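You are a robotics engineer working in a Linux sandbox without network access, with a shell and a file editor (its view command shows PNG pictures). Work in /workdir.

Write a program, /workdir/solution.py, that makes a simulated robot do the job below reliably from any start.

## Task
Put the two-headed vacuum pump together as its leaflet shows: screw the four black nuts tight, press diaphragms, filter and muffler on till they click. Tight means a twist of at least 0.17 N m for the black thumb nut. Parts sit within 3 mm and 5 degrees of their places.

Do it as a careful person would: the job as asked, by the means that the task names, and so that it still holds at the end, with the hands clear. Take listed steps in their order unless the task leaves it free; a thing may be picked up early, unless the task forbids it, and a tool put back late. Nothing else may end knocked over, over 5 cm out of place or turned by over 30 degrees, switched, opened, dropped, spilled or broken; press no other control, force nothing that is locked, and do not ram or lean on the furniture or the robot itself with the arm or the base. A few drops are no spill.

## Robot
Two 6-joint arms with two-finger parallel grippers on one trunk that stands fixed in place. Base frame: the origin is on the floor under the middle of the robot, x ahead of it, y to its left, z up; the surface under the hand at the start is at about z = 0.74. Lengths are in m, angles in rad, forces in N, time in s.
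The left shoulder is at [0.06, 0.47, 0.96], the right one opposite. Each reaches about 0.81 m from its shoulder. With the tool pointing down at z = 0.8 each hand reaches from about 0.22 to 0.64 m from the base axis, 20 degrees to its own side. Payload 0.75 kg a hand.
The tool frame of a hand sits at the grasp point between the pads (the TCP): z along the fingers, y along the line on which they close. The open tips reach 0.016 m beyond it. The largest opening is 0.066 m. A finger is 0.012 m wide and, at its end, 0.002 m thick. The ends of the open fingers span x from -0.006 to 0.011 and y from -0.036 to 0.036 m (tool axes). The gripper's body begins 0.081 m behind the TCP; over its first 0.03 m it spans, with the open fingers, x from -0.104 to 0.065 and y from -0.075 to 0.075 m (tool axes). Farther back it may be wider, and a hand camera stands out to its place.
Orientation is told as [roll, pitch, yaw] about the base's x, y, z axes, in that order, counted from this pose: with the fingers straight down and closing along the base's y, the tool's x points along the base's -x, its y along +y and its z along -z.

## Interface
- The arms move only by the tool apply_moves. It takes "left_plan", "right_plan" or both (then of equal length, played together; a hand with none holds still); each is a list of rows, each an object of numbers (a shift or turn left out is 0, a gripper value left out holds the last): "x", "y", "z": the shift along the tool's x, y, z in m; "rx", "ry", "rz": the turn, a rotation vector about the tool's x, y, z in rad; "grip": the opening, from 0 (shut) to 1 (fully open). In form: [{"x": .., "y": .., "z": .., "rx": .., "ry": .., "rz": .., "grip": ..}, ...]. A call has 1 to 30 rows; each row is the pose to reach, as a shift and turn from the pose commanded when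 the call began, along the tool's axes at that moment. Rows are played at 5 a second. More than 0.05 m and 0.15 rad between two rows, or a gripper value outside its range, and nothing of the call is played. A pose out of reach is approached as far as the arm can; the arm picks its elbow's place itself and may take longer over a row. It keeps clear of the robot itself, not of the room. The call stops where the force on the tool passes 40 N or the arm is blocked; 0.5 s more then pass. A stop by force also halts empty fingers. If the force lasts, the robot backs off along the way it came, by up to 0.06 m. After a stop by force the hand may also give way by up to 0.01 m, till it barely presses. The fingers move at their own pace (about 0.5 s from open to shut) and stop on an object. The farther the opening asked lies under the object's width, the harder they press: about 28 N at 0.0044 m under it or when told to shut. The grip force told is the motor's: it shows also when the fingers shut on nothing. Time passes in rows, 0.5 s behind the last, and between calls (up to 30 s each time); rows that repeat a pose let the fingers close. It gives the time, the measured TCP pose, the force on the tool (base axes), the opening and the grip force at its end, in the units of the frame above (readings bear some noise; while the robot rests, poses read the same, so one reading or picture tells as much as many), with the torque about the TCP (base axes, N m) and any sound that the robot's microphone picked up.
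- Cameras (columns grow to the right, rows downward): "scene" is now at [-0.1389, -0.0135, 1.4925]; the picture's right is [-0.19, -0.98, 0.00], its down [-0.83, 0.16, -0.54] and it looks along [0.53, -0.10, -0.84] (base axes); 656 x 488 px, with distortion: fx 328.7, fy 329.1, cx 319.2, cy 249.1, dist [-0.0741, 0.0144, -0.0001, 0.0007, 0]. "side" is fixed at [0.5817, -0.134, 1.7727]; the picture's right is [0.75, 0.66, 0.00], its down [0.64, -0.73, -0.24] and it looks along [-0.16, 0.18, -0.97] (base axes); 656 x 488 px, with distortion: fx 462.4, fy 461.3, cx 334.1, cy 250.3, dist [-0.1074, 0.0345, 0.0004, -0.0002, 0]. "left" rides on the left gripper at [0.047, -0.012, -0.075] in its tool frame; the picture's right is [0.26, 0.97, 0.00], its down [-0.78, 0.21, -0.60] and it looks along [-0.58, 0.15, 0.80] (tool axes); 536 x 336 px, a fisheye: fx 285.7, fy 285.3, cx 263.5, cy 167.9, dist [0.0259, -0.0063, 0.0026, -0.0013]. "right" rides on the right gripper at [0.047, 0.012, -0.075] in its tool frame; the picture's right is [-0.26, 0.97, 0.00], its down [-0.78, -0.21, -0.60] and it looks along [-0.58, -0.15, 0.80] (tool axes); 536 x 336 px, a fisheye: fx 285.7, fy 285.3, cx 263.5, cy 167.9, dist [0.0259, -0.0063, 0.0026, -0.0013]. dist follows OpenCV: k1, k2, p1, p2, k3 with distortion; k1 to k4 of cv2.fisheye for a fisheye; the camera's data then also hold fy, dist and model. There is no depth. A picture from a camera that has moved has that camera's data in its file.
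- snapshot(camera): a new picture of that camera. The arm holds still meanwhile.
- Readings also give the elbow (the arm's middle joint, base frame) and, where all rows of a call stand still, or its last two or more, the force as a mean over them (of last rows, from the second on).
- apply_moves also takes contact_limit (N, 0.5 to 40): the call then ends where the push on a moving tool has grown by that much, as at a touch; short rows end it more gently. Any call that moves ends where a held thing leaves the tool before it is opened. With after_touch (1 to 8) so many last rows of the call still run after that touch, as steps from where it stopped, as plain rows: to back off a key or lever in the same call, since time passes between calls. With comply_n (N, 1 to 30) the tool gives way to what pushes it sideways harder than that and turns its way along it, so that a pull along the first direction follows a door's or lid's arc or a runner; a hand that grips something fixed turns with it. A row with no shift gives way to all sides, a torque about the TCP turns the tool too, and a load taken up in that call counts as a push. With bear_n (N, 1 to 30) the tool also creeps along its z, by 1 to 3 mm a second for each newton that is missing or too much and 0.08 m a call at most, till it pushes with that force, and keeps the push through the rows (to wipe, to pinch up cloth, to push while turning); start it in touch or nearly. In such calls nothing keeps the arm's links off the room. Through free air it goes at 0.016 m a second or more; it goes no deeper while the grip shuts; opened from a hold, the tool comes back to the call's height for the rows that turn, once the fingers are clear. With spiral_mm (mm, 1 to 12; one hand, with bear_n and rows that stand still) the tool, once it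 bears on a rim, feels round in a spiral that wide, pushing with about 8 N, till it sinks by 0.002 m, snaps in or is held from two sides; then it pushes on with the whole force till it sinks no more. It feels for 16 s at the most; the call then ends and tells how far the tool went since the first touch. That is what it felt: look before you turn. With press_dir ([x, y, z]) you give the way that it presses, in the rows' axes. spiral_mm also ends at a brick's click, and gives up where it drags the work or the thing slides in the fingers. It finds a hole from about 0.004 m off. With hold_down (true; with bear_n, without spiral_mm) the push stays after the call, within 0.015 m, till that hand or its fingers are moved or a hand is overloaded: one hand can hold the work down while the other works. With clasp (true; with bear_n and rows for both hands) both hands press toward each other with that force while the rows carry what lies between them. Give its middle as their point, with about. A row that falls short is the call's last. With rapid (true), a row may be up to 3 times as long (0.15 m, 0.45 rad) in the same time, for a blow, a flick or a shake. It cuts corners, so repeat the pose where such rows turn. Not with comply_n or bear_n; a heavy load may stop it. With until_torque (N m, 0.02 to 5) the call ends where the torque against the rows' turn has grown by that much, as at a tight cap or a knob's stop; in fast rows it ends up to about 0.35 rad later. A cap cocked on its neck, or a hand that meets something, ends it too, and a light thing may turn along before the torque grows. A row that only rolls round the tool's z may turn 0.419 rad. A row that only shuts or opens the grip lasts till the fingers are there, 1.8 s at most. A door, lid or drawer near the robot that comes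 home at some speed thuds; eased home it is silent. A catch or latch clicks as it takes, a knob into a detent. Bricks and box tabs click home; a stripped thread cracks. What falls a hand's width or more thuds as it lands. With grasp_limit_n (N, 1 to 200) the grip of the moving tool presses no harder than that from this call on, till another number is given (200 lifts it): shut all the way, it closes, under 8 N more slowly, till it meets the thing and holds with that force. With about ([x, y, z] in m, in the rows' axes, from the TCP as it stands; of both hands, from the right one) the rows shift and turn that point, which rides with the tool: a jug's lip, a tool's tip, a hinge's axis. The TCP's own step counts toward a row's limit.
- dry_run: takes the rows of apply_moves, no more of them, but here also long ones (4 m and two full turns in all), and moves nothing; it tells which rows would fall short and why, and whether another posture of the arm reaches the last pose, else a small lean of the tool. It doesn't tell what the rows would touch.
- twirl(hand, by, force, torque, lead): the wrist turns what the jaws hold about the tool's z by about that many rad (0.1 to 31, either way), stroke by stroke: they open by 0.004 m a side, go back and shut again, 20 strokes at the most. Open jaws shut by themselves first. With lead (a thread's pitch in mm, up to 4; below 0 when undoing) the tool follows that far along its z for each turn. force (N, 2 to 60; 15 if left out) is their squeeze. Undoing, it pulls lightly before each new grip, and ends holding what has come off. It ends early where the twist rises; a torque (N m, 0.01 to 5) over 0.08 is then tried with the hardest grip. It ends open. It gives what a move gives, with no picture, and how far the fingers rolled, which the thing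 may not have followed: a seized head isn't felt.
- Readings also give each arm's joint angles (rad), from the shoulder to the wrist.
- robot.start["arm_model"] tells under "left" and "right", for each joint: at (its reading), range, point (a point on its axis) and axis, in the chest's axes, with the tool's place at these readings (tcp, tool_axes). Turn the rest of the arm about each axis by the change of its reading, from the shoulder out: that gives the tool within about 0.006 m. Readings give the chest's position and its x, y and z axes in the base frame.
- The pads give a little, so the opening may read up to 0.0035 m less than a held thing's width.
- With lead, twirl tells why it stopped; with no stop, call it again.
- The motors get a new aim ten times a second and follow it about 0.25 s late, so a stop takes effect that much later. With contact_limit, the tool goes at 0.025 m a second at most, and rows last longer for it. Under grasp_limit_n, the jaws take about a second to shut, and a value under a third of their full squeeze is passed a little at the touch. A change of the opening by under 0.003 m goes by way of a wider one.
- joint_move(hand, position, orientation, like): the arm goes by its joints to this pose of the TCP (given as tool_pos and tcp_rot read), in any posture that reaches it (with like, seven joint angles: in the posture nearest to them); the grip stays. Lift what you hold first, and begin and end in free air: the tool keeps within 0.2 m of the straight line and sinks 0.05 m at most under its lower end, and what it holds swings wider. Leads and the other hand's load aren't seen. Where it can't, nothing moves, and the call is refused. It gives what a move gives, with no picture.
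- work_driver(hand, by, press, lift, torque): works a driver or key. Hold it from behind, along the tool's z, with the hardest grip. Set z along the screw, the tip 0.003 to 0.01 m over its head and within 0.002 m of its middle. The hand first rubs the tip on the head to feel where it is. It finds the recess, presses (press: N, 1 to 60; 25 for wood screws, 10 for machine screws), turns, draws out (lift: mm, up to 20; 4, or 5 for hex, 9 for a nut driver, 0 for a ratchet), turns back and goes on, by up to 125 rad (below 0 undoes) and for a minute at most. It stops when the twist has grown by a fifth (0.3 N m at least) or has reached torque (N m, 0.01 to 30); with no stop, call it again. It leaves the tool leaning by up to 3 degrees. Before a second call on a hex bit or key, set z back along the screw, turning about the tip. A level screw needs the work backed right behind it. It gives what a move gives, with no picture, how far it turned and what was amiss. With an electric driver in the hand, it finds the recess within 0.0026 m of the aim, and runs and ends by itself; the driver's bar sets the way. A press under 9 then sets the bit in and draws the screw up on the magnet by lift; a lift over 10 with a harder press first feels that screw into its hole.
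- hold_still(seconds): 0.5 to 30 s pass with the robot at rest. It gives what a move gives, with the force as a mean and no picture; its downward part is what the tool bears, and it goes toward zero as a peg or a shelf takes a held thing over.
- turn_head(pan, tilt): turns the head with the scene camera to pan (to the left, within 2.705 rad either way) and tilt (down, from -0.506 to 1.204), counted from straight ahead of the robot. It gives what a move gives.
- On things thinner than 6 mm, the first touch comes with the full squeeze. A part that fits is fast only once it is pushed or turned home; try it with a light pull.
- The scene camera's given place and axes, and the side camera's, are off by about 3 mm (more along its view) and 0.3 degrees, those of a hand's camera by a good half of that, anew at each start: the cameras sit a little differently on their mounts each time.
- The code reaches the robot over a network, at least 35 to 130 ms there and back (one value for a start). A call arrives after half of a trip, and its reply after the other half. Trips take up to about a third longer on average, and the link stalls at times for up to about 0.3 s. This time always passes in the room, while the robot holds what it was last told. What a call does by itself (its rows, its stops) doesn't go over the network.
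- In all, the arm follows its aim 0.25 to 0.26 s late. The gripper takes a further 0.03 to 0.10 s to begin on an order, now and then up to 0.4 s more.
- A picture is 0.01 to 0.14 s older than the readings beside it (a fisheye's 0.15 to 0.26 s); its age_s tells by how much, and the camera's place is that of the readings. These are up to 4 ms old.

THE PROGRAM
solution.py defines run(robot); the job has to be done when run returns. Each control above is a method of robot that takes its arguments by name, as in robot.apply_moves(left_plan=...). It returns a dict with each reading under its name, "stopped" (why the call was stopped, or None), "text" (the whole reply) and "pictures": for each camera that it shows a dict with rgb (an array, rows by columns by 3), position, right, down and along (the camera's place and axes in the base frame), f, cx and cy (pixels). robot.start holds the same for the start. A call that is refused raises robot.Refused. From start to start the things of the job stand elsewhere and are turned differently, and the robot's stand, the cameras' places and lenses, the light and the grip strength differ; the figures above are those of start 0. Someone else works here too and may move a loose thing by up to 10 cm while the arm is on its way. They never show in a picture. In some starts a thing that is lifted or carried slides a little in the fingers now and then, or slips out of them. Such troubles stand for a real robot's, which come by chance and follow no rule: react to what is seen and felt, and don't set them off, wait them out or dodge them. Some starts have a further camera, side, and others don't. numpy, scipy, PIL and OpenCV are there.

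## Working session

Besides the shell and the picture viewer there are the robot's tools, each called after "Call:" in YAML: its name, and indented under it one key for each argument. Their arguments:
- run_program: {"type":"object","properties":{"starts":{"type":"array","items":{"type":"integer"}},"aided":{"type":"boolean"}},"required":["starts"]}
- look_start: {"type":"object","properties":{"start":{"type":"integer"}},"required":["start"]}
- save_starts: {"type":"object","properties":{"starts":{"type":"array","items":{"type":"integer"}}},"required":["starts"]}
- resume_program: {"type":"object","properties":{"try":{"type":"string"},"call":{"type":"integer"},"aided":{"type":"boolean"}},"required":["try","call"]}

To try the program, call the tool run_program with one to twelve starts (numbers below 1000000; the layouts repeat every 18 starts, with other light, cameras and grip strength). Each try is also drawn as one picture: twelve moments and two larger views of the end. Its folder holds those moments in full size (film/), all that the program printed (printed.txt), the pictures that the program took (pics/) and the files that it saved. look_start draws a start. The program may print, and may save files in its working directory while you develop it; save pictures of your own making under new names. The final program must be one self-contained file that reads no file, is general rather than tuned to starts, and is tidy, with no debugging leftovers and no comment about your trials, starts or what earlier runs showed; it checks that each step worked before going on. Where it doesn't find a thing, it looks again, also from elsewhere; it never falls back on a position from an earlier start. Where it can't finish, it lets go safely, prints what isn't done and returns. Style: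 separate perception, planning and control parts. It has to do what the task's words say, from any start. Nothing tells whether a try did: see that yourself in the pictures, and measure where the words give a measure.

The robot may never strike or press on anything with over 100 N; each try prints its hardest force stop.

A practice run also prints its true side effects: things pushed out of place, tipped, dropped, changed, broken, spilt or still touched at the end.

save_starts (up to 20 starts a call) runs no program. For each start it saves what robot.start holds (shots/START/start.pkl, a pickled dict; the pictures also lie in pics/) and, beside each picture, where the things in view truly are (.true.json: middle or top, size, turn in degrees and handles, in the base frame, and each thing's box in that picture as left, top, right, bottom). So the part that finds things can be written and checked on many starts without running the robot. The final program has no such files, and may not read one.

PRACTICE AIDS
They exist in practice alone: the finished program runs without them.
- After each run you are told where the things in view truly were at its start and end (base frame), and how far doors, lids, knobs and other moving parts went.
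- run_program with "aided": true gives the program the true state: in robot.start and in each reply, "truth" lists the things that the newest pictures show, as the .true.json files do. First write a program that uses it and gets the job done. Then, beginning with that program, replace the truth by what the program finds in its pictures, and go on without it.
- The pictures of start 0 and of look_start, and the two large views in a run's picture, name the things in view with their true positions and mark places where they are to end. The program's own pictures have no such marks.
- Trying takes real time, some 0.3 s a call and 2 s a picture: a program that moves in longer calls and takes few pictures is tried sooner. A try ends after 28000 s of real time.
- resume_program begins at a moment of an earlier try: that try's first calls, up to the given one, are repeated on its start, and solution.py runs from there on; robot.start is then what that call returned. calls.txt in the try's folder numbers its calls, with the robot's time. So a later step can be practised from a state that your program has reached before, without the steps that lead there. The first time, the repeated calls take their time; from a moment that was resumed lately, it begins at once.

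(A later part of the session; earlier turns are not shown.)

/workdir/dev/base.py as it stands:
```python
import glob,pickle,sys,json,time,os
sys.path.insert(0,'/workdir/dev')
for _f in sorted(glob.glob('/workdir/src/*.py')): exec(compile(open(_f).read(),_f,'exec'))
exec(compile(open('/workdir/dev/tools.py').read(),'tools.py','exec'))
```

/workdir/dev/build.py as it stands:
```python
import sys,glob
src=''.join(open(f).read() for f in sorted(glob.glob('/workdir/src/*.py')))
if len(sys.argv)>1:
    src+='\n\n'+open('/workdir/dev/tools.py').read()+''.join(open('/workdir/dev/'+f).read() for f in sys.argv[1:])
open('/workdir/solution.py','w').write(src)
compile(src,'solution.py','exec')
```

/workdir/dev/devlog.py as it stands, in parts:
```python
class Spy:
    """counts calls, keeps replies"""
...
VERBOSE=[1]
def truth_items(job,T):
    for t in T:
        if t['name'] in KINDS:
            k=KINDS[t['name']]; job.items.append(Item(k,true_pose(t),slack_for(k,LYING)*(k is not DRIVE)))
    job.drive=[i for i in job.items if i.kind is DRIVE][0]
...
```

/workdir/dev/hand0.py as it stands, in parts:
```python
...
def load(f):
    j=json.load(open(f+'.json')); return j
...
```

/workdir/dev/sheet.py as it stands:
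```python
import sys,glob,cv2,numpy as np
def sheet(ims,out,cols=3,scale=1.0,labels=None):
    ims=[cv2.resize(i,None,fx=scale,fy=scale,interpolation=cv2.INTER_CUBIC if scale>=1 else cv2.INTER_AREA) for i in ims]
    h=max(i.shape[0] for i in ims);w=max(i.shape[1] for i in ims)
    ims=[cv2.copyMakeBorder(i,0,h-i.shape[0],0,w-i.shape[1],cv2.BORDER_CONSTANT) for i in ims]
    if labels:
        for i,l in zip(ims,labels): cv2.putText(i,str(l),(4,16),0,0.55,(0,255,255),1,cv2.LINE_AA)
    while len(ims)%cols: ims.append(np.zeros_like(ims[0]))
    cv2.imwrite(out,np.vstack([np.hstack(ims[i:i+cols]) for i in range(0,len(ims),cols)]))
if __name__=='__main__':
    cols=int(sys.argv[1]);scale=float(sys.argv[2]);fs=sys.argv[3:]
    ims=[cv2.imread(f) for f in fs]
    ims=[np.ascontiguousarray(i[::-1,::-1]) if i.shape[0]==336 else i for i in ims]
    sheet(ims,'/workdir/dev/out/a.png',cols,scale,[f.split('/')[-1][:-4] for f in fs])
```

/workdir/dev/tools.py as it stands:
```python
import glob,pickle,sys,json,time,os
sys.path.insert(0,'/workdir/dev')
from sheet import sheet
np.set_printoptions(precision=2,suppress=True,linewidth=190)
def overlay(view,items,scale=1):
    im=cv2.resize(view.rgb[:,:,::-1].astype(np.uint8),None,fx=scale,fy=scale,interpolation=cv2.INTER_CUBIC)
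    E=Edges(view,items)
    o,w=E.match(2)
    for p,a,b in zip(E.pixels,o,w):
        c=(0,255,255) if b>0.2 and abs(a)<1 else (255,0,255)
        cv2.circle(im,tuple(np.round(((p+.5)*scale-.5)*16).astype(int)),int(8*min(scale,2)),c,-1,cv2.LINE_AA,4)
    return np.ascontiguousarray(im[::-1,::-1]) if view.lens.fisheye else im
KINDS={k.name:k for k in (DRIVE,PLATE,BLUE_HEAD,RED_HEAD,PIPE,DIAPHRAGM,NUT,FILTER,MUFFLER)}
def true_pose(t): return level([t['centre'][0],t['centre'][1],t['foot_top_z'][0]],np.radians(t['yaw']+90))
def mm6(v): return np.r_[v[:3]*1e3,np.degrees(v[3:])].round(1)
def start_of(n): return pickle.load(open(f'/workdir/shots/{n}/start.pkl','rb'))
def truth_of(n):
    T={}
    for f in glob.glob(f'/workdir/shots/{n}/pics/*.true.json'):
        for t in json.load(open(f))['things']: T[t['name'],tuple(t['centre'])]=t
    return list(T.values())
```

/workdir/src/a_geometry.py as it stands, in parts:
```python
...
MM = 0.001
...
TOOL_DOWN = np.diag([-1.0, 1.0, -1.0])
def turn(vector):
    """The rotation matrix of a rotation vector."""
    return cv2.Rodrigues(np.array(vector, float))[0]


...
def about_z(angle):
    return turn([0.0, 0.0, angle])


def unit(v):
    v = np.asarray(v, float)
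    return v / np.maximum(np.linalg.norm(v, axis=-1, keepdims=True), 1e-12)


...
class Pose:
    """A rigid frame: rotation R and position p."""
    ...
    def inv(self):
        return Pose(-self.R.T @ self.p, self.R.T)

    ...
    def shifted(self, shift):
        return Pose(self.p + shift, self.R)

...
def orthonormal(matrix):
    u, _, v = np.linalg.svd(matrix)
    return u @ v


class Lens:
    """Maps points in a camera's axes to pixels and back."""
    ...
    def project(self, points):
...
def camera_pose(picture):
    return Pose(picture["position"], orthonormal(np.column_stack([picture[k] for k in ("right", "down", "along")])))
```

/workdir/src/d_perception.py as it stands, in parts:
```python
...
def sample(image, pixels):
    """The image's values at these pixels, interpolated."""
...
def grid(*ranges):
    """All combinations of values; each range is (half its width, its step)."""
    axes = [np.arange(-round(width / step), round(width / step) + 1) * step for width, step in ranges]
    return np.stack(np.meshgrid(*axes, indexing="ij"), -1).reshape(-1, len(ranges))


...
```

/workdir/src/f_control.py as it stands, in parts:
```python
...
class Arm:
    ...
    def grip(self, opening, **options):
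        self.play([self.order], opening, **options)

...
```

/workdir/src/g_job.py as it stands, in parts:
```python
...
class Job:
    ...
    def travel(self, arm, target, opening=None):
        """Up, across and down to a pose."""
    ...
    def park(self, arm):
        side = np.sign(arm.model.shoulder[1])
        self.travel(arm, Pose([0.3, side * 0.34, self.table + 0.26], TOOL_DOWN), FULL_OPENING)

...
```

View /workdir/dev/out/a.png

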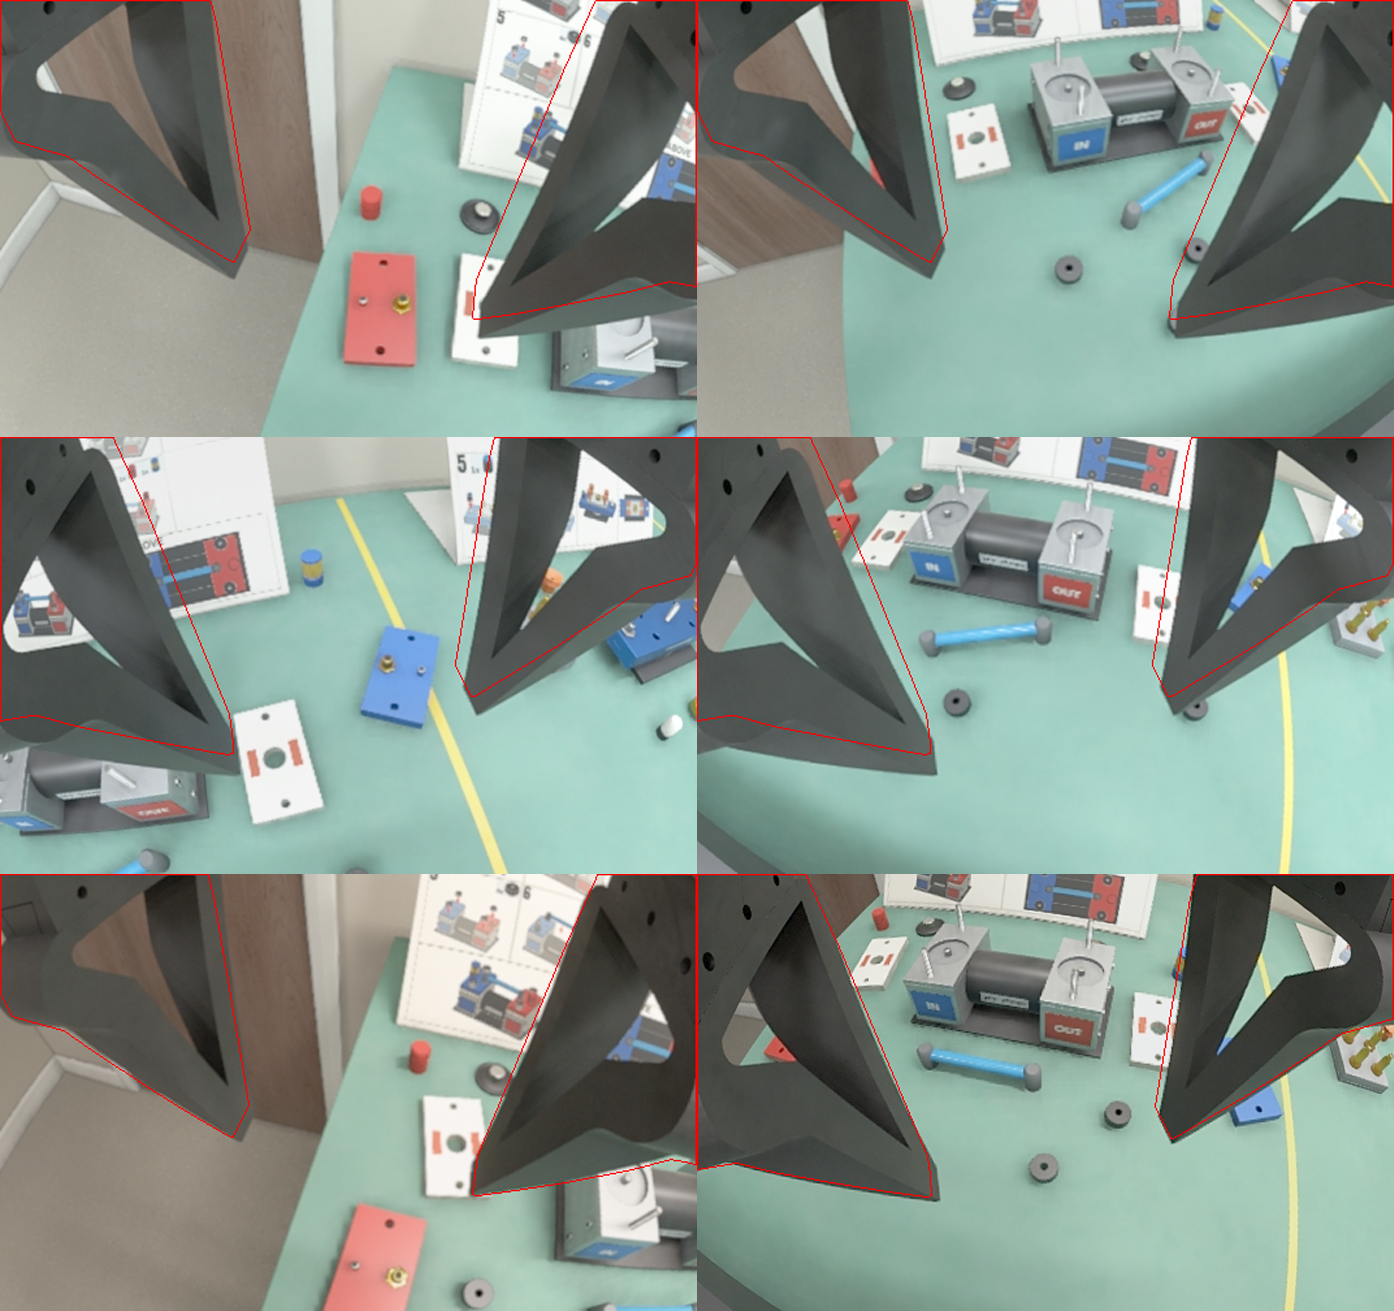

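```bash
cd /workdir/dev; cat > m2.py <<'E'
from base import *
for n in range(18):
    st=start_of(n); s=''
    for side in('left','right'):
        rd=Pose(st[side+'_tool_pos'],Rotation.from_euler('xyz',st[side+'_tcp_rot']).as_matrix()@TOOL_DOWN)
        p=st['pictures'][side]; m=rd.inv@camera_pose(p)
        s+=f" {(m.p*1e3).round(1)} {m.R[:,2].round(3).tolist()} f{p['f']:.0f} {p['cx']:.0f} {p['cy']:.0f} {p['rgb'].shape[:2]}|"
    print(n,s)
E
python3 m2.py
```

```text
0  [ 46.7 -12.5 -75.1] [-0.577, 0.153, 0.803] f286 264 168 (336, 536)| [ 46.4  12.4 -75.5] [-0.577, -0.152, 0.803] f286 264 168 (336, 536)|
1  [ 46.7 -12.1 -75.6] [-0.578, 0.152, 0.802] f286 264 168 (336, 536)| [ 47.1  13.4 -75.4] [-0.577, -0.153, 0.802] f286 264 168 (336, 536)|
2  [ 47.  -12.  -75.5] [-0.577, 0.155, 0.802] f286 264 168 (336, 536)| [ 47.5  13.6 -75.2] [-0.578, -0.151, 0.802] f286 264 168 (336, 536)|
3  [ 47.4 -12.3 -75.6] [-0.577, 0.152, 0.802] f286 264 168 (336, 536)| [ 48.1  12.1 -75.4] [-0.578, -0.154, 0.802] f286 264 168 (336, 536)|
4  [ 46.6 -12.  -75.5] [-0.576, 0.151, 0.803] f286 264 168 (336, 536)| [ 47.   13.2 -75.4] [-0.576, -0.154, 0.803] f286 264 168 (336, 536)|
5  [ 47.5 -12.7 -75.7] [-0.577, 0.154, 0.802] f286 264 168 (336, 536)| [ 47.8  12.2 -75.4] [-0.578, -0.152, 0.802] f286 264 168 (336, 536)|
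6  [ 46.8 -12.5 -75.1] [-0.577, 0.153, 0.802] f286 264 168 (336, 536)| [ 46.2  13.2 -75.6] [-0.576, -0.153, 0.803] f286 264 168 (336, 536)|
7  [ 47.  -12.  -75.4] [-0.577, 0.152, 0.802] f286 264 168 (336, 536)| [ 47.6  13.5 -75.6] [-0.577, -0.154, 0.802] f286 264 168 (336, 536)|
8  [ 47.7 -12.5 -75.5] [-0.577, 0.154, 0.802] f286 264 168 (336, 536)| [ 47.7  12.2 -75.6] [-0.577, -0.152, 0.802] f286 264 168 (336, 536)|
9  [ 47.2 -13.1 -75.6] [-0.577, 0.153, 0.802] f286 264 168 (336, 536)| [ 48.   12.  -75.2] [-0.577, -0.152, 0.802] f286 264 168 (336, 536)|
10  [ 47.5 -12.4 -75.6] [-0.577, 0.151, 0.803] f286 264 168 (336, 536)| [ 47.9  12.5 -75.3] [-0.575, -0.154, 0.803] f286 264 168 (336, 536)|
11  [ 46.6 -12.1 -75.4] [-0.577, 0.153, 0.802] f286 264 168 (336, 536)| [ 47.   13.5 -75.3] [-0.576, -0.153, 0.803] f286 264 168 (336, 536)|
12  [ 47.4 -12.8 -75.5] [-0.577, 0.153, 0.802] f286 264 168 (336, 536)| [ 47.3  11.9 -75.7] [-0.578, -0.152, 0.802] f286 264 168 (336, 536)|
13  [ 46.8 -13.2 -75.3] [-0.577, 0.154, 0.802] f286 264 168 (336, 536)| [ 47.1  12.1 -74.9] [-0.577, -0.152, 0.802] f286 264 168 (336, 536)|
14  [ 46.7 -12.6 -75.5] [-0.577, 0.153, 0.802] f286 264 168 (336, 536)| [ 46.7  13.1 -75.4] [-0.576, -0.153, 0.803] f286 264 168 (336, 536)|
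15  [ 47.3 -13.3 -75.5] [-0.577, 0.153, 0.802] f286 264 168 (336, 536)| [ 47.   11.5 -75.5] [-0.577, -0.152, 0.803] f286 264 168 (336, 536)|
16  [ 47.5 -12.7 -75.6] [-0.577, 0.154, 0.802] f286 264 168 (336, 536)| [ 47.5  11.7 -75.2] [-0.577, -0.152, 0.802] f286 264 168 (336, 536)|
17  [ 46.8 -13.1 -75.5] [-0.576, 0.152, 0.803] f286 264 168 (336, 536)| [ 46.4  12.2 -75.5] [-0.576, -0.153, 0.803] f286 264 168 (336, 536)|
```

```bash
cd /workdir/dev; cat > m3.py <<'E'
from base import *
from scipy.optimize import least_squares
D=[]
for n in range(18):
    st=start_of(n)
    for side in('left','right'):
        D.append((n,side,st['pictures'][side],st[side+'_grip_width']))
for n in(0,9,10,13):
    S=pickle.load(open(f'../runs/011_start{n}/survey.pkl','rb'))
    for i in(1,4,5,6,9,10): D.append((n,S[i][0],S[i][1],S[i][2]))
def nominal(side):
    s=1 if side=='right' else -1
    return Pose([.0472,s*.0125,-.0754],orthonormal(np.array([[-s*.259,.966,0],[-.775,-s*.208,-.597],[-.577,-s*.153,.802]]).T))
# lines for the finger on the camera's side (first three) and the other
L0=np.array([[[-6.5,1,13],[-17,2,-35]],[[7,2,13],[20,2.5,-27]],[[-5,1,16],[5,1,16]]]*2,float)
SG=np.array([1,1,1,-1,-1,-1]); N=[24,24,5]*2
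OUT=np.array([[-1,0,0],[1,0,0],[0,0,1]]*2,float)
def pts(L,side,w):
    s=1 if side=='right' else -1; P=[];T=[];O=[]
    for l,g,n,o in zip(L,SG,N,OUT):
        t=np.linspace(0,1,n)[:,None]; p=(l[0]*(1-t)+l[1]*t)*MM+[0,w/2,0]
        P.append(p*[1,g*s,1]); T.append(np.tile(unit(l[1]-l[0])*[1,g*s,1],(n,1))); O.append(np.tile(o,(n,1)))
    return np.vstack(P),np.vstack(T),np.vstack(O)
def geo(L,d,sh):
    P,T,O=pts(L,d[1],d[3]); m=nominal(d[1]).shifted(sh); pr=lambda X:LENS.project(m.inv(X))
    U=pr(P); a=unit(pr(P+T*1e-4)-U); n=a[:,::-1]*[1,-1]; n*=np.sign(((pr(P+O*1e-4)-U)*n).sum(1))[:,None]
    return U,n
LENS=Lens(D[0][2]); G=[cv2.GaussianBlur(np.log(d[2]['rgb'].astype(np.float32).max(2)+10),(0,0),0.8) for d in D]
keys=sorted({d[:2] for d in D}); SH={k:np.zeros(3) for k in keys}
L=L0.copy()
def scan_(k):
    sh=np.zeros(3)
    for step,half,blur in((1e-3,7e-3,2.5),(.25e-3,1e-3,1.2)):
        S=sh+grid(*[(half,step)]*3); sc=0
        for d,g in zip(D,G):
            if d[:2]!=k: continue
            P,T,O=pts(L,d[1],d[3]); U,n=geo(L,d,sh); U=LENS.project(nominal(d[1]).inv(P[None]-S[:,None]))
            sc=sc+np.clip(sample(g,U+blur*n)-sample(g,U-blur*n),0,.6).sum(1)
        sh=S[sc.argmax()]
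    return sh
for it in range(5):
    if it<3:
        for k in keys: SH[k]=scan_(k)
    M=[]
    for d,g in zip(D,G):
        U,n=geo(L,d,SH[d[:2]]); w=8 if it<2 else 3; s=np.arange(-w,w+.1,.25); pr=sample(g,U[:,None]+s[None,:,None]*n[:,None]); gr=pr[:,4:]-pr[:,:-4]
        b=gr.argmax(1); M.append((U+s[b+2][:,None]*n,n,np.clip(gr.max(1)/.15,0,1)**2*(b>0)*(b<gr.shape[1]-1)))
    def res(x):
        L=x[:36].reshape(6,2,3); sh=dict(zip(keys,x[36:].reshape(-1,3)*MM))
        r=[((geo(L,d,sh[d[:2]])[0]-m[0])*m[1]).sum(1)*m[2] for d,m in zip(D,M)]
        r=np.concatenate(r); r=np.sign(r)*np.sqrt(np.log1p(r*r/.25))*.5
        return np.r_[r,(L-L0).ravel()/2,x[36:]/1.7]
    x=least_squares(res,np.r_[L.ravel(),np.concatenate([SH[k]/MM for k in keys])],max_nfev=6).x
    L=x[:36].reshape(6,2,3); SH=dict(zip(keys,x[36:].reshape(-1,3)*MM)); A=x[36:].reshape(-1,3)
    print(it,np.median(np.abs(res(x))),A.mean(0),A.std(0),flush=True)
print(L.round(1).tolist())
for k in keys: print(k,(SH[k]*1e3).round(1),end=' ')
pickle.dump((L,SH),open('lines.pkl','wb'))
ims=[]
for i in(20,21,24,25,26,0,50,53):
    d=D[i]; im=np.ascontiguousarray((255*(d[2]['rgb'][:,:,::-1]/255.)**0.6).astype(np.uint8))
    for u in geo(L,d,SH[d[:2]])[0]: cv2.circle(im,tuple(np.round(u).astype(int)),1,(0,0,255),-1)
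    ims.append(np.ascontiguousarray(im[::-1,::-1]))
sheet(ims,'out/a.png',2,1.0)
E
time python3 m3.py
```

```text
0 0.2249904531273178 [-0.29  0.02  0.05] [1.44 1.17 1.99]
1 0.21688981924860695 [-0.32 -0.13  0.03] [1.44 1.23 2.16]
2 0.20114264659328412 [-0.3  -0.05 -0.  ] [1.54 1.18 2.36]
3 0.21570903728079727 [-0.31 -0.05 -0.01] [1.54 1.18 2.37]
4 0.21938237163182497 [-0.31 -0.05 -0.  ] [1.54 1.18 2.37]
[[[-1.7, 0.3, 11.5], [-15.6, 3.7, -35.3]], [[10.3, -0.7, 12.9], [19.1, 11.4, -24.5]], [[-4.9, 1.5, 15.3], [4.7, -0.4, 16.0]], [[-2.0, -0.2, 11.5], [-16.9, 3.3, -34.9]], [[10.0, -1.1, 13.0], [19.5, 8.8, -25.7]], [[-5.0, 0.7, 15.9], [4.9, -0.2, 16.3]]]
(0, 'left') [ 2.3  0.1 -1.9] (0, 'right') [ 0.1  1.1 -0.5] (1, 'left') [ 2.3  0.5 -2.5] (1, 'right') [0.4 1.9 1.9] (2, 'left') [-1.1  0.2 -0.7] (2, 'right') [ 1.2 -0.1 -3.2] (3, 'left') [ 1.6 -1.  -2.4] (3, 'right') [ 0.1  0.2 -1.3] (4, 'left') [0.4 1.1 0.9] (4, 'right') [ 0.1  0.8 -1.3] (5, 'left') [ 0.2 -3.6  1.1] (5, 'right') [-1.1 -0.1  1.8] (6, 'left') [-0.5  0.5 -1.6] (6, 'right') [-3.9 -2.1  7.8] (7, 'left') [ 2.2 -1.1 -1.1] (7, 'right') [ 0.6  0.7 -0.6] (8, 'left') [ 0.4 -1.  -0.3] (8, 'right') [-1.3 -0.7 -0.9] (9, 'left') [-0.8  0.6 -1.4] (9, 'right') [-2.7 -0.4  0.6] (10, 'left') [-3.5  2.   3. ] (10, 'right') [-3.1 -0.2  1.2] (11, 'left') [-0.4  1.9  0.7] (11, 'right') [ 0.9 -0.7 -2.7] (12, 'left') [-0.7 -0.2 -1.6] (12, 'right') [-2.1 -1.1  7.6] (13, 'left') [-1.1  0.   1.7] (13, 'right') [-2.   1.3 -1.1] (14, 'left') [-1.3  0.3  0.8] (14, 'right') [-0.9 -1.5 -0.1] (15, 'left') [ 0.9  0.2 -1.4] (15, 'right') [-0.6 -1.9  1.3] (16, 'left') [ 0.5  1.1 -0.5] (16, 'right') [-0.5 -0.5  0.7] (17, 'left') [ 1.8 -0.9 -2.8] (17, 'right') [ 0.5  0.9 -1.1] 
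real	1m37.477s
user	1m42.354s
sys	0m1.672s
```

View /workdir/dev/out/a.png

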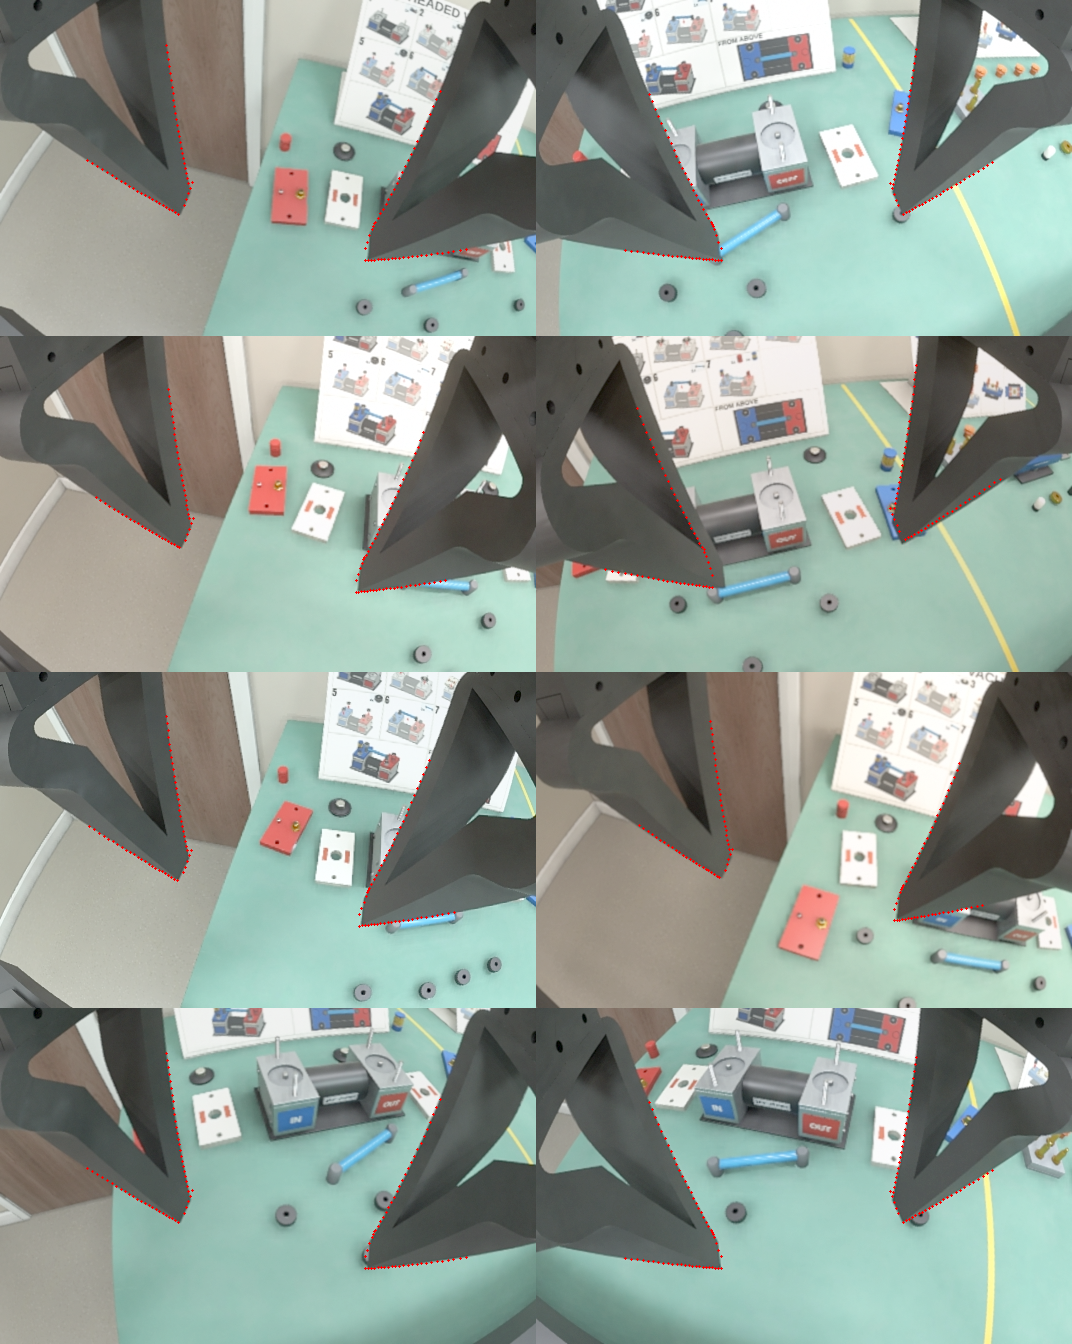

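```bash
cd /workdir; cat > dev/x5.py <<'E'

def run(robot):
    robot=Spy(robot); job=Job(robot); VERBOSE[0]=0
    T=robot.start['truth']; truth_items(job,T['things'] if isinstance(T,dict) else T)
    L,R=job.arms['left'],job.arms['right']
    out=[]
    job.park(L); job.park(R)
    for arm in (L,R):
        s=np.sign(arm.model.shoulder[1])
        job.travel(arm,Pose((0.31,s*0.2,0.86),about_z(-s*1.2)@turn([0,0.35,0])@TOOL_DOWN))
        for w in (0.066,0.05,0.035,0.02,0.008,0.0):
            arm.grip(w); robot.hold_still(seconds=0.5)
            out.append((arm.side,robot.snapshot(camera=arm.side)['pictures'][arm.side],arm.opening))
        job.park(arm)
    pickle.dump(out,open('fingers.pkl','wb'))
E
python3 dev/build.py devlog.py x5.py
```

```text
(no output)
```

Call:
run_program:
  starts: [12,6]
  aided: true

```text
start 12: the program ran to its end; ended at 50 s after 48 calls; force stops 0; side effects: none; picture: runs/012_start12/film.png
truly, at the start (base frame, m): valve plate middle [0.542, 0.153, 0.745], turned -100.0 degrees; blue pump head middle [0.507, -0.283, 0.752], turned -98.0 degrees; valve plate middle [0.519, -0.201, 0.745], turned -86.0 degrees; red pump head middle [0.57, 0.243, 0.752], turned -81.0 degrees; link pipe middle [0.443, -0.04, 0.753], turned -88.0 degrees; pump diaphragm middle [0.64, 0.161, 0.747], turned -94.0 degrees; black thumb nut middle [0.341, -0.016, 0.747], turned -115.0 degrees; black thumb nut middle [0.439, 0.068, 0.747], turned -93.0 degrees; pump diaphragm middle [0.67, -0.189, 0.747], turned -82.0 degrees; black thumb nut middle [0.395, -0.126, 0.747], turned -60.0 degrees; black thumb nut middle [0.306, -0.064, 0.747], turned -64.0 degrees; inlet filter middle [0.606, -0.307, 0.76], turned -122.0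 degrees; exhaust muffler middle [0.664, 0.254, 0.755], turned -76.0 degrees; pump drive middle [0.54, -0.025, 0.79], turned -90.0 degrees
truly, at the end (base frame, m): valve plate middle [0.542, 0.153, 0.745], turned -100.0 degrees; blue pump head middle [0.507, -0.283, 0.752], turned -98.0 degrees; valve plate middle [0.519, -0.201, 0.745], turned -86.0 degrees; red pump head middle [0.57, 0.243, 0.752], turned -81.0 degrees; link pipe middle [0.443, -0.04, 0.753], turned -88.0 degrees; pump diaphragm middle [0.64, 0.161, 0.747], turned -94.0 degrees; black thumb nut middle [0.341, -0.016, 0.747], turned -115.0 degrees; black thumb nut middle [0.439, 0.068, 0.747], turned -93.0 degrees; pump diaphragm middle [0.67, -0.189, 0.747], turned -82.0 degrees; black thumb nut middle [0.395, -0.126, 0.747], turned -60.0 degrees; black thumb nut middle [0.306, -0.064, 0.747], turned -64.0 degrees; inlet filter middle [0.606, -0.307, 0.76], turned -122.0 degrees; exhaust muffler middle [0.664, 0.254, 0.755], turned -76.0 degrees; ejector silencer middle [0.43, -0.575, 0.754], turned -90.0 degrees; cup stem middle [0.56, -0.445, 0.769], turned 90.0 degrees; cup stem middle [0.56, -0.485, 0.769], turned 90.0 degrees

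start 6: the program ran to its end; ended at 49 s after 48 calls; force stops 0; side effects: none; picture: runs/012_start6/film.png
truly, at the start (base frame, m): valve plate middle [0.561, 0.147, 0.745], turned -93.0 degrees; blue pump head middle [0.494, -0.296, 0.752], turned -113.0 degrees; valve plate middle [0.581, -0.201, 0.745], turned -89.0 degrees; red pump head middle [0.511, 0.237, 0.752], turned -106.0 degrees; link pipe middle [0.431, -0.01, 0.753], turned -87.0 degrees; pump diaphragm middle [0.607, 0.218, 0.747], turned -90.0 degrees; black thumb nut middle [0.381, 0.047, 0.747], turned -78.0 degrees; black thumb nut middle [0.366, 0.115, 0.747], turned -63.0 degrees; pump diaphragm middle [0.668, -0.195, 0.747], turned -90.0 degrees; black thumb nut middle [0.378, -0.032, 0.747], turned -110.0 degrees; black thumb nut middle [0.368, -0.106, 0.747], turned -96.0 degrees; inlet filter middle [0.608, -0.277, 0.76], turned -99.0 degrees; exhaust muffler middle [0.669, 0.203, 0.755], turned -59.0 degrees; pump drive middle [0.54, -0.025, 0.79], turned -90.0 degrees
truly, at the end (base frame, m): valve plate middle [0.561, 0.147, 0.745], turned -93.0 degrees; blue pump head middle [0.494, -0.296, 0.752], turned -113.0 degrees; valve plate middle [0.581, -0.201, 0.745], turned -89.0 degrees; red pump head middle [0.511, 0.237, 0.752], turned -106.0 degrees; link pipe middle [0.431, -0.01, 0.753], turned -87.0 degrees; pump diaphragm middle [0.607, 0.218, 0.747], turned -90.0 degrees; black thumb nut middle [0.381, 0.047, 0.747], turned -78.0 degrees; black thumb nut middle [0.366, 0.115, 0.747], turned -63.0 degrees; pump diaphragm middle [0.668, -0.195, 0.747], turned -90.0 degrees; black thumb nut middle [0.378, -0.032, 0.747], turned -110.0 degrees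; black thumb nut middle [0.368, -0.106, 0.747], turned -96.0 degrees; inlet filter middle [0.608, -0.277, 0.76], turned -99.0 degrees; exhaust muffler middle [0.669, 0.203, 0.755], turned -59.0 degrees; ejector silencer middle [0.43, -0.575, 0.754], turned -90.0 degrees; cup stem middle [0.56, -0.445, 0.769], turned 90.0 degrees; cup stem middle [0.56, -0.485, 0.769], turned 90.0 degrees
```

```bash
cd /workdir; python3 dev/sheet.py 3 0.85 runs/012_start12/pics/0[0-9][1-9]_*[tT].png runs/012_start12/pics/0[1-9]0_*[tT].png
```

```text
(no output)
```

View /workdir/dev/out/a.png

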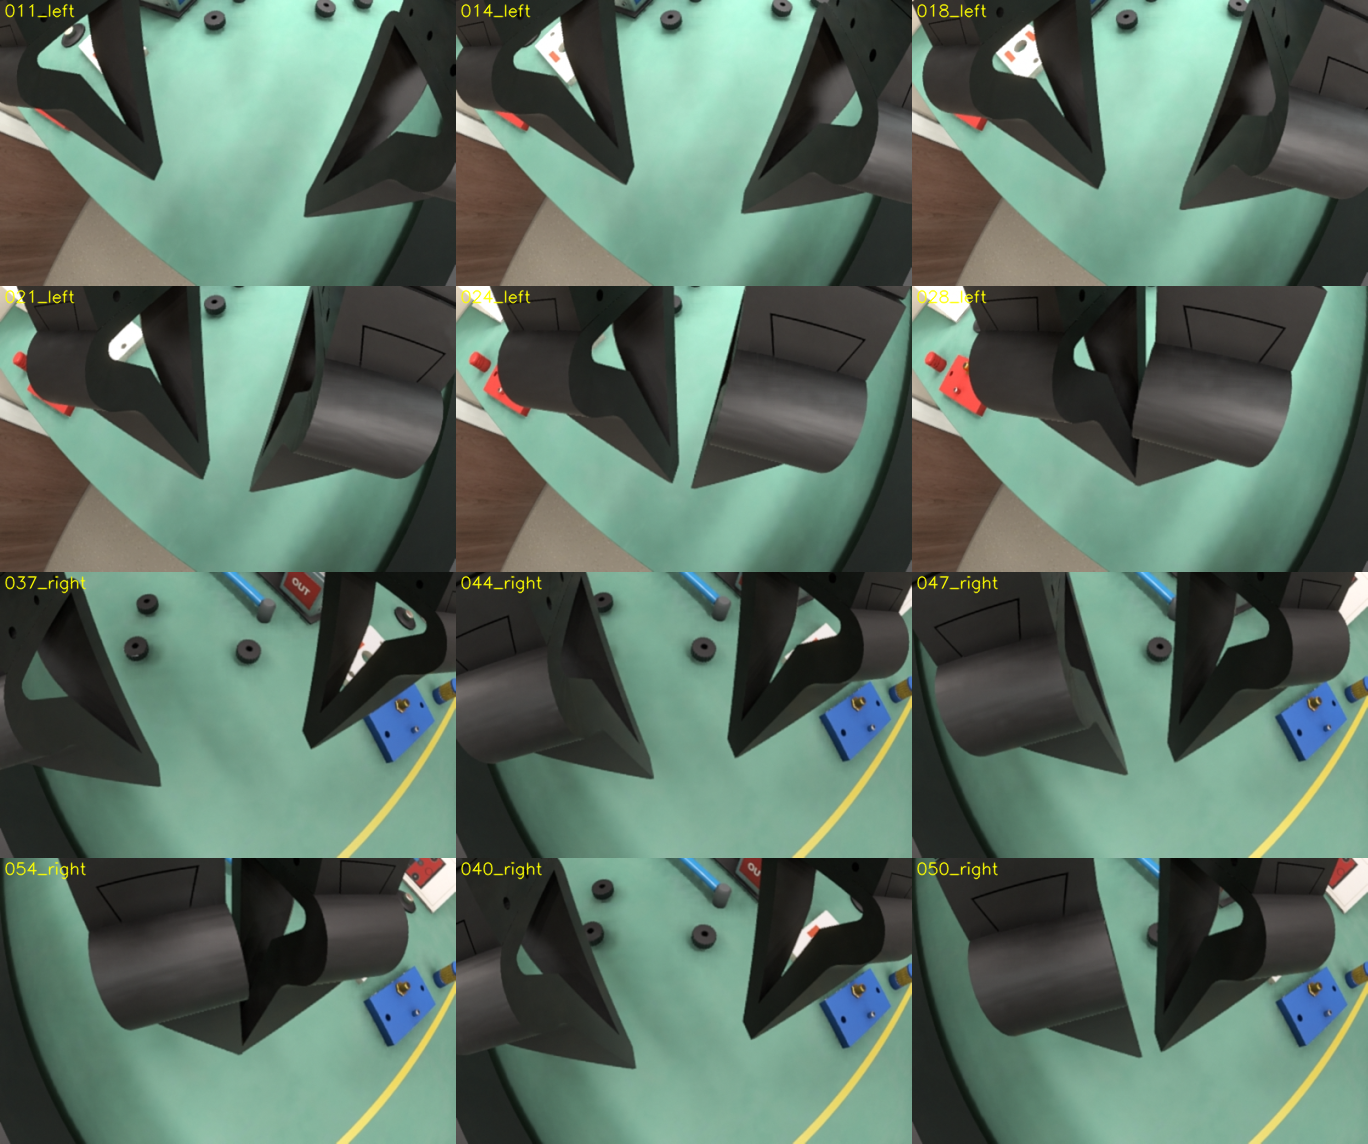

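```bash
cd /workdir/dev; cat > m4.py <<'E'
from base import *
from scipy.optimize import least_squares
D=[]
for n in range(18):
    st=start_of(n)
    for side in('left','right'):
        D.append((n,side,st['pictures'][side],st[side+'_grip_width']))
for n in(0,9,10,13):
    S=pickle.load(open(f'../runs/011_start{n}/survey.pkl','rb'))
    for i in(5,10): D.append((n,S[i][0],S[i][1],S[i][2]))
for n in(12,6):
    for s,p,w in pickle.load(open(f'../runs/012_start{n}/fingers.pkl','rb')):
        print(round(w,4),end=' ')
        if w>0.015: D.append((n,s,p,w))
def nominal(side):
    s=1 if side=='right' else -1
    return Pose([.0472,s*.0125,-.0754],orthonormal(np.array([[-s*.259,.966,0],[-.775,-s*.208,-.597],[-.577,-s*.153,.802]]).T))
L0=np.array([[[-2,0,11.5],[-14,2,-28]],[[10,0,13],[17,7,-15]],[[1,0,16],[8,0,16]]],float)
N=[20,16,4]
OUT=np.array([[-1,0,0],[1,0,0],[0,0,1]],float)
def pts(L,side,w):
    P=[];T=[];O=[]
    for g in(1,-1):
      for l,n,o in zip(L,N,OUT):
        t=np.linspace(0,1,n)[:,None]; p=(l[0]*(1-t)+l[1]*t)*MM+[0,w/2,0]
        P.append(p*[1,g,1]); T.append(np.tile(unit(l[1]-l[0])*[1,g,1],(n,1))); O.append(np.tile(o,(n,1)))
    return np.vstack(P),np.vstack(T),np.vstack(O)
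NOM={s:nominal(s) for s in('left','right')}
def geo(L,d,sh,only=False):
    P,T,O=pts(L,d[1],d[3]); m=NOM[d[1]].shifted(sh).inv; pr=lambda X:LENS.project(m(X))
    U=pr(P)
    if only: return U
    a=unit(pr(P+T*1e-4)-U); n=a[:,::-1]*[1,-1]; n*=np.sign(((pr(P+O*1e-4)-U)*n).sum(1))[:,None]
    return U,n
LENS=Lens(D[0][2]); G=[cv2.GaussianBlur(d[2]['rgb'].astype(np.float32).max(2),(0,0),0.8) for d in D]
keys=sorted({d[:2] for d in D}); SH=pickle.load(open('lines.pkl','rb'))[1]
L=L0.copy()
def scan_(k):
    sh=np.zeros(3)
    for step,half,blur in((1e-3,6e-3,3),(.25e-3,1e-3,1.2)):
        S=sh+grid(*[(half,step)]*3); sc=0
        for d,g in zip(D,G):
            if d[:2]!=k or d[3]<.03: continue
            P,T,O=pts(L,d[1],d[3]); U,n=geo(L,d,sh); U=LENS.project(NOM[d[1]].inv(P[None]-S[:,None]))
            sc=sc+np.clip(sample(g,U+blur*n)-sample(g,U-blur*n),0,70).sum(1)
        sh=S[sc.argmax()]
    return sh
for it in range(4):
    if it<3:
        for k in keys: SH[k]=scan_(k)
    M=[]
    for d,g in zip(D,G):
        U,n=geo(L,d,SH[d[:2]]); w=7 if it<2 else 3; s=np.arange(-w,w+.1,.25); pr=sample(g,U[:,None]+s[None,:,None]*n[:,None]); gr=pr[:,4:]-pr[:,:-4]
        b=gr.argmax(1); wt=np.clip(gr.max(1)/20,0,1)**2*(b>0)*(b<gr.shape[1]-1)
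        if d[3]<.04: wt*=np.tile(np.r_[np.arange(20)<8,np.arange(16)<10,np.ones(4)],2)
        M.append((U+s[b+2][:,None]*n,n,wt))
    def res(x):
        L=x[:18].reshape(3,2,3); sh=dict(zip(keys,x[18:].reshape(-1,3)*MM))
        r=[((geo(L,d,sh[d[:2]],True)-m[0])*m[1]).sum(1)*m[2] for d,m in zip(D,M)]
        r=np.concatenate(r); r=np.sign(r)*np.sqrt(np.log1p(r*r/.25))*.5
        return np.r_[r,(L-L0).ravel()/3,x[18:]/1.7,x[18:].reshape(-1,3).mean(0)*10]
    x=least_squares(res,np.r_[L.ravel(),np.concatenate([SH[k]/MM for k in keys])],max_nfev=6).x
    L=x[:18].reshape(3,2,3); SH=dict(zip(keys,x[18:].reshape(-1,3)*MM)); A=x[18:].reshape(-1,3)
    print(it,np.median(np.abs(res(x))),A.mean(0),A.std(0),L.round(1).tolist(),flush=True)
for k in keys: print(k,(SH[k]*1e3).round(1),end=' ')
pickle.dump((L,SH),open('lines2.pkl','wb'))
ims=[]
for i in(20,25,13,44,46,47,48,51):
    d=D[i]; im=np.ascontiguousarray((255*(d[2]['rgb'][:,:,::-1]/255.)**0.6).astype(np.uint8))
    for u in geo(L,d,SH[d[:2]])[0]: cv2.circle(im,tuple(np.round(u).astype(int)),1,(0,0,255),-1)
    ims.append(np.ascontiguousarray(im[::-1,::-1]))
sheet(ims,'out/a.png',2,1.0)
E
time python3 m4.py
```

```text
0.0658 0.0499 0.0352 0.02 0.0079 0.0 0.0658 0.05 0.0351 0.0199 0.008 0.0001 0.0658 0.0499 0.0349 0.02 0.0079 0.0001 0.0659 0.0502 0.0351 0.0204 0.0078 0.0003 0 0.1529193007976952 [ 0.    0.08 -0.  ] [1.43 1.18 1.43] [[[-2.4, 0.2, 11.2], [-15.7, 3.7, -27.8]], [[9.8, 1.6, 13.0], [16.0, 11.8, -14.8]], [[0.8, -0.1, 16.1], [7.8, 0.1, 16.6]]]
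1 0.15536517019484852 [ 0.    0.08 -0.  ] [1.43 1.18 1.41] [[[-2.4, 0.3, 11.5], [-15.7, 3.7, -27.3]], [[9.5, 2.3, 13.7], [15.4, 12.1, -13.3]], [[1.0, -0.1, 16.1], [8.0, 0.2, 16.7]]]
2 0.16025888633346894 [ 0.    0.08 -0.  ] [1.43 1.18 1.44] [[[-2.4, 0.3, 11.5], [-15.7, 3.8, -27.2]], [[9.4, 2.3, 13.9], [15.4, 12.0, -13.4]], [[1.0, -0.0, 16.3], [8.0, 0.2, 16.7]]]
3 0.18633836592051892 [ 0.    0.08 -0.  ] [1.43 1.18 1.43] [[[-2.4, 0.3, 11.7], [-15.6, 3.7, -27.3]], [[9.4, 2.3, 13.7], [15.4, 12.1, -13.5]], [[1.0, -0.0, 16.2], [8.0, 0.2, 16.7]]]
(0, 'left') [ 2.6  0.4 -1.5] (0, 'right') [0.2 0.9 0.2] (1, 'left') [ 2.6  0.7 -2.1] (1, 'right') [0.7 1.7 2. ] (2, 'left') [-1.   0.4 -0.1] (2, 'right') [ 1.4 -0.4 -2.7] (3, 'left') [ 1.8 -0.8 -1.6] (3, 'right') [ 0.3 -0.1 -0.8] (4, 'left') [0.6 1.3 1.6] (4, 'right') [ 0.2  0.6 -0.9] (5, 'left') [ 0.5 -3.4  1.7] (5, 'right') [-0.9 -0.4  2. ] (6, 'left') [-0.4  0.8 -1.2] (6, 'right') [-1.2  0.3  1.2] (7, 'left') [ 2.6 -0.9 -0.6] (7, 'right') [ 0.9  0.4 -0.4] (8, 'left') [ 0.6 -0.8  0.1] (8, 'right') [-1.2 -1.1 -0.6] (9, 'left') [-0.7  0.9 -0.9] (9, 'right') [-2.5 -0.7  0.3] (10, 'left') [-3.4  2.3  3.1] (10, 'right') [-3.  -0.4  1.4] (11, 'left') [-0.3  2.2  1.4] (11, 'right') [ 1.1 -1.  -2.1] (12, 'left') [-0.6  0.  -1.3] (12, 'right') [ 0.1  1.3 -0.3] (13, 'left') [-1.   0.3  2.4] (13, 'right') [-1.8  1.1 -1.3] (14, 'left') [-1.1  0.5  1.1] (14, 'right') [-0.8 -1.8  0.1] (15, 'left') [ 1.1  0.4 -0.7] (15, 'right') [-0.3 -2.2  1.6] (16, 'left') [0.6 1.4 0.1] (16, 'right') [-0.3 -0.8  1.2] (17, 'left') [ 2.  -0.7 -1.8] (17, 'right') [ 0.8  0.6 -0.9] 
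real	0m45.007s
user	0m48.785s
sys	0m0.905s
```

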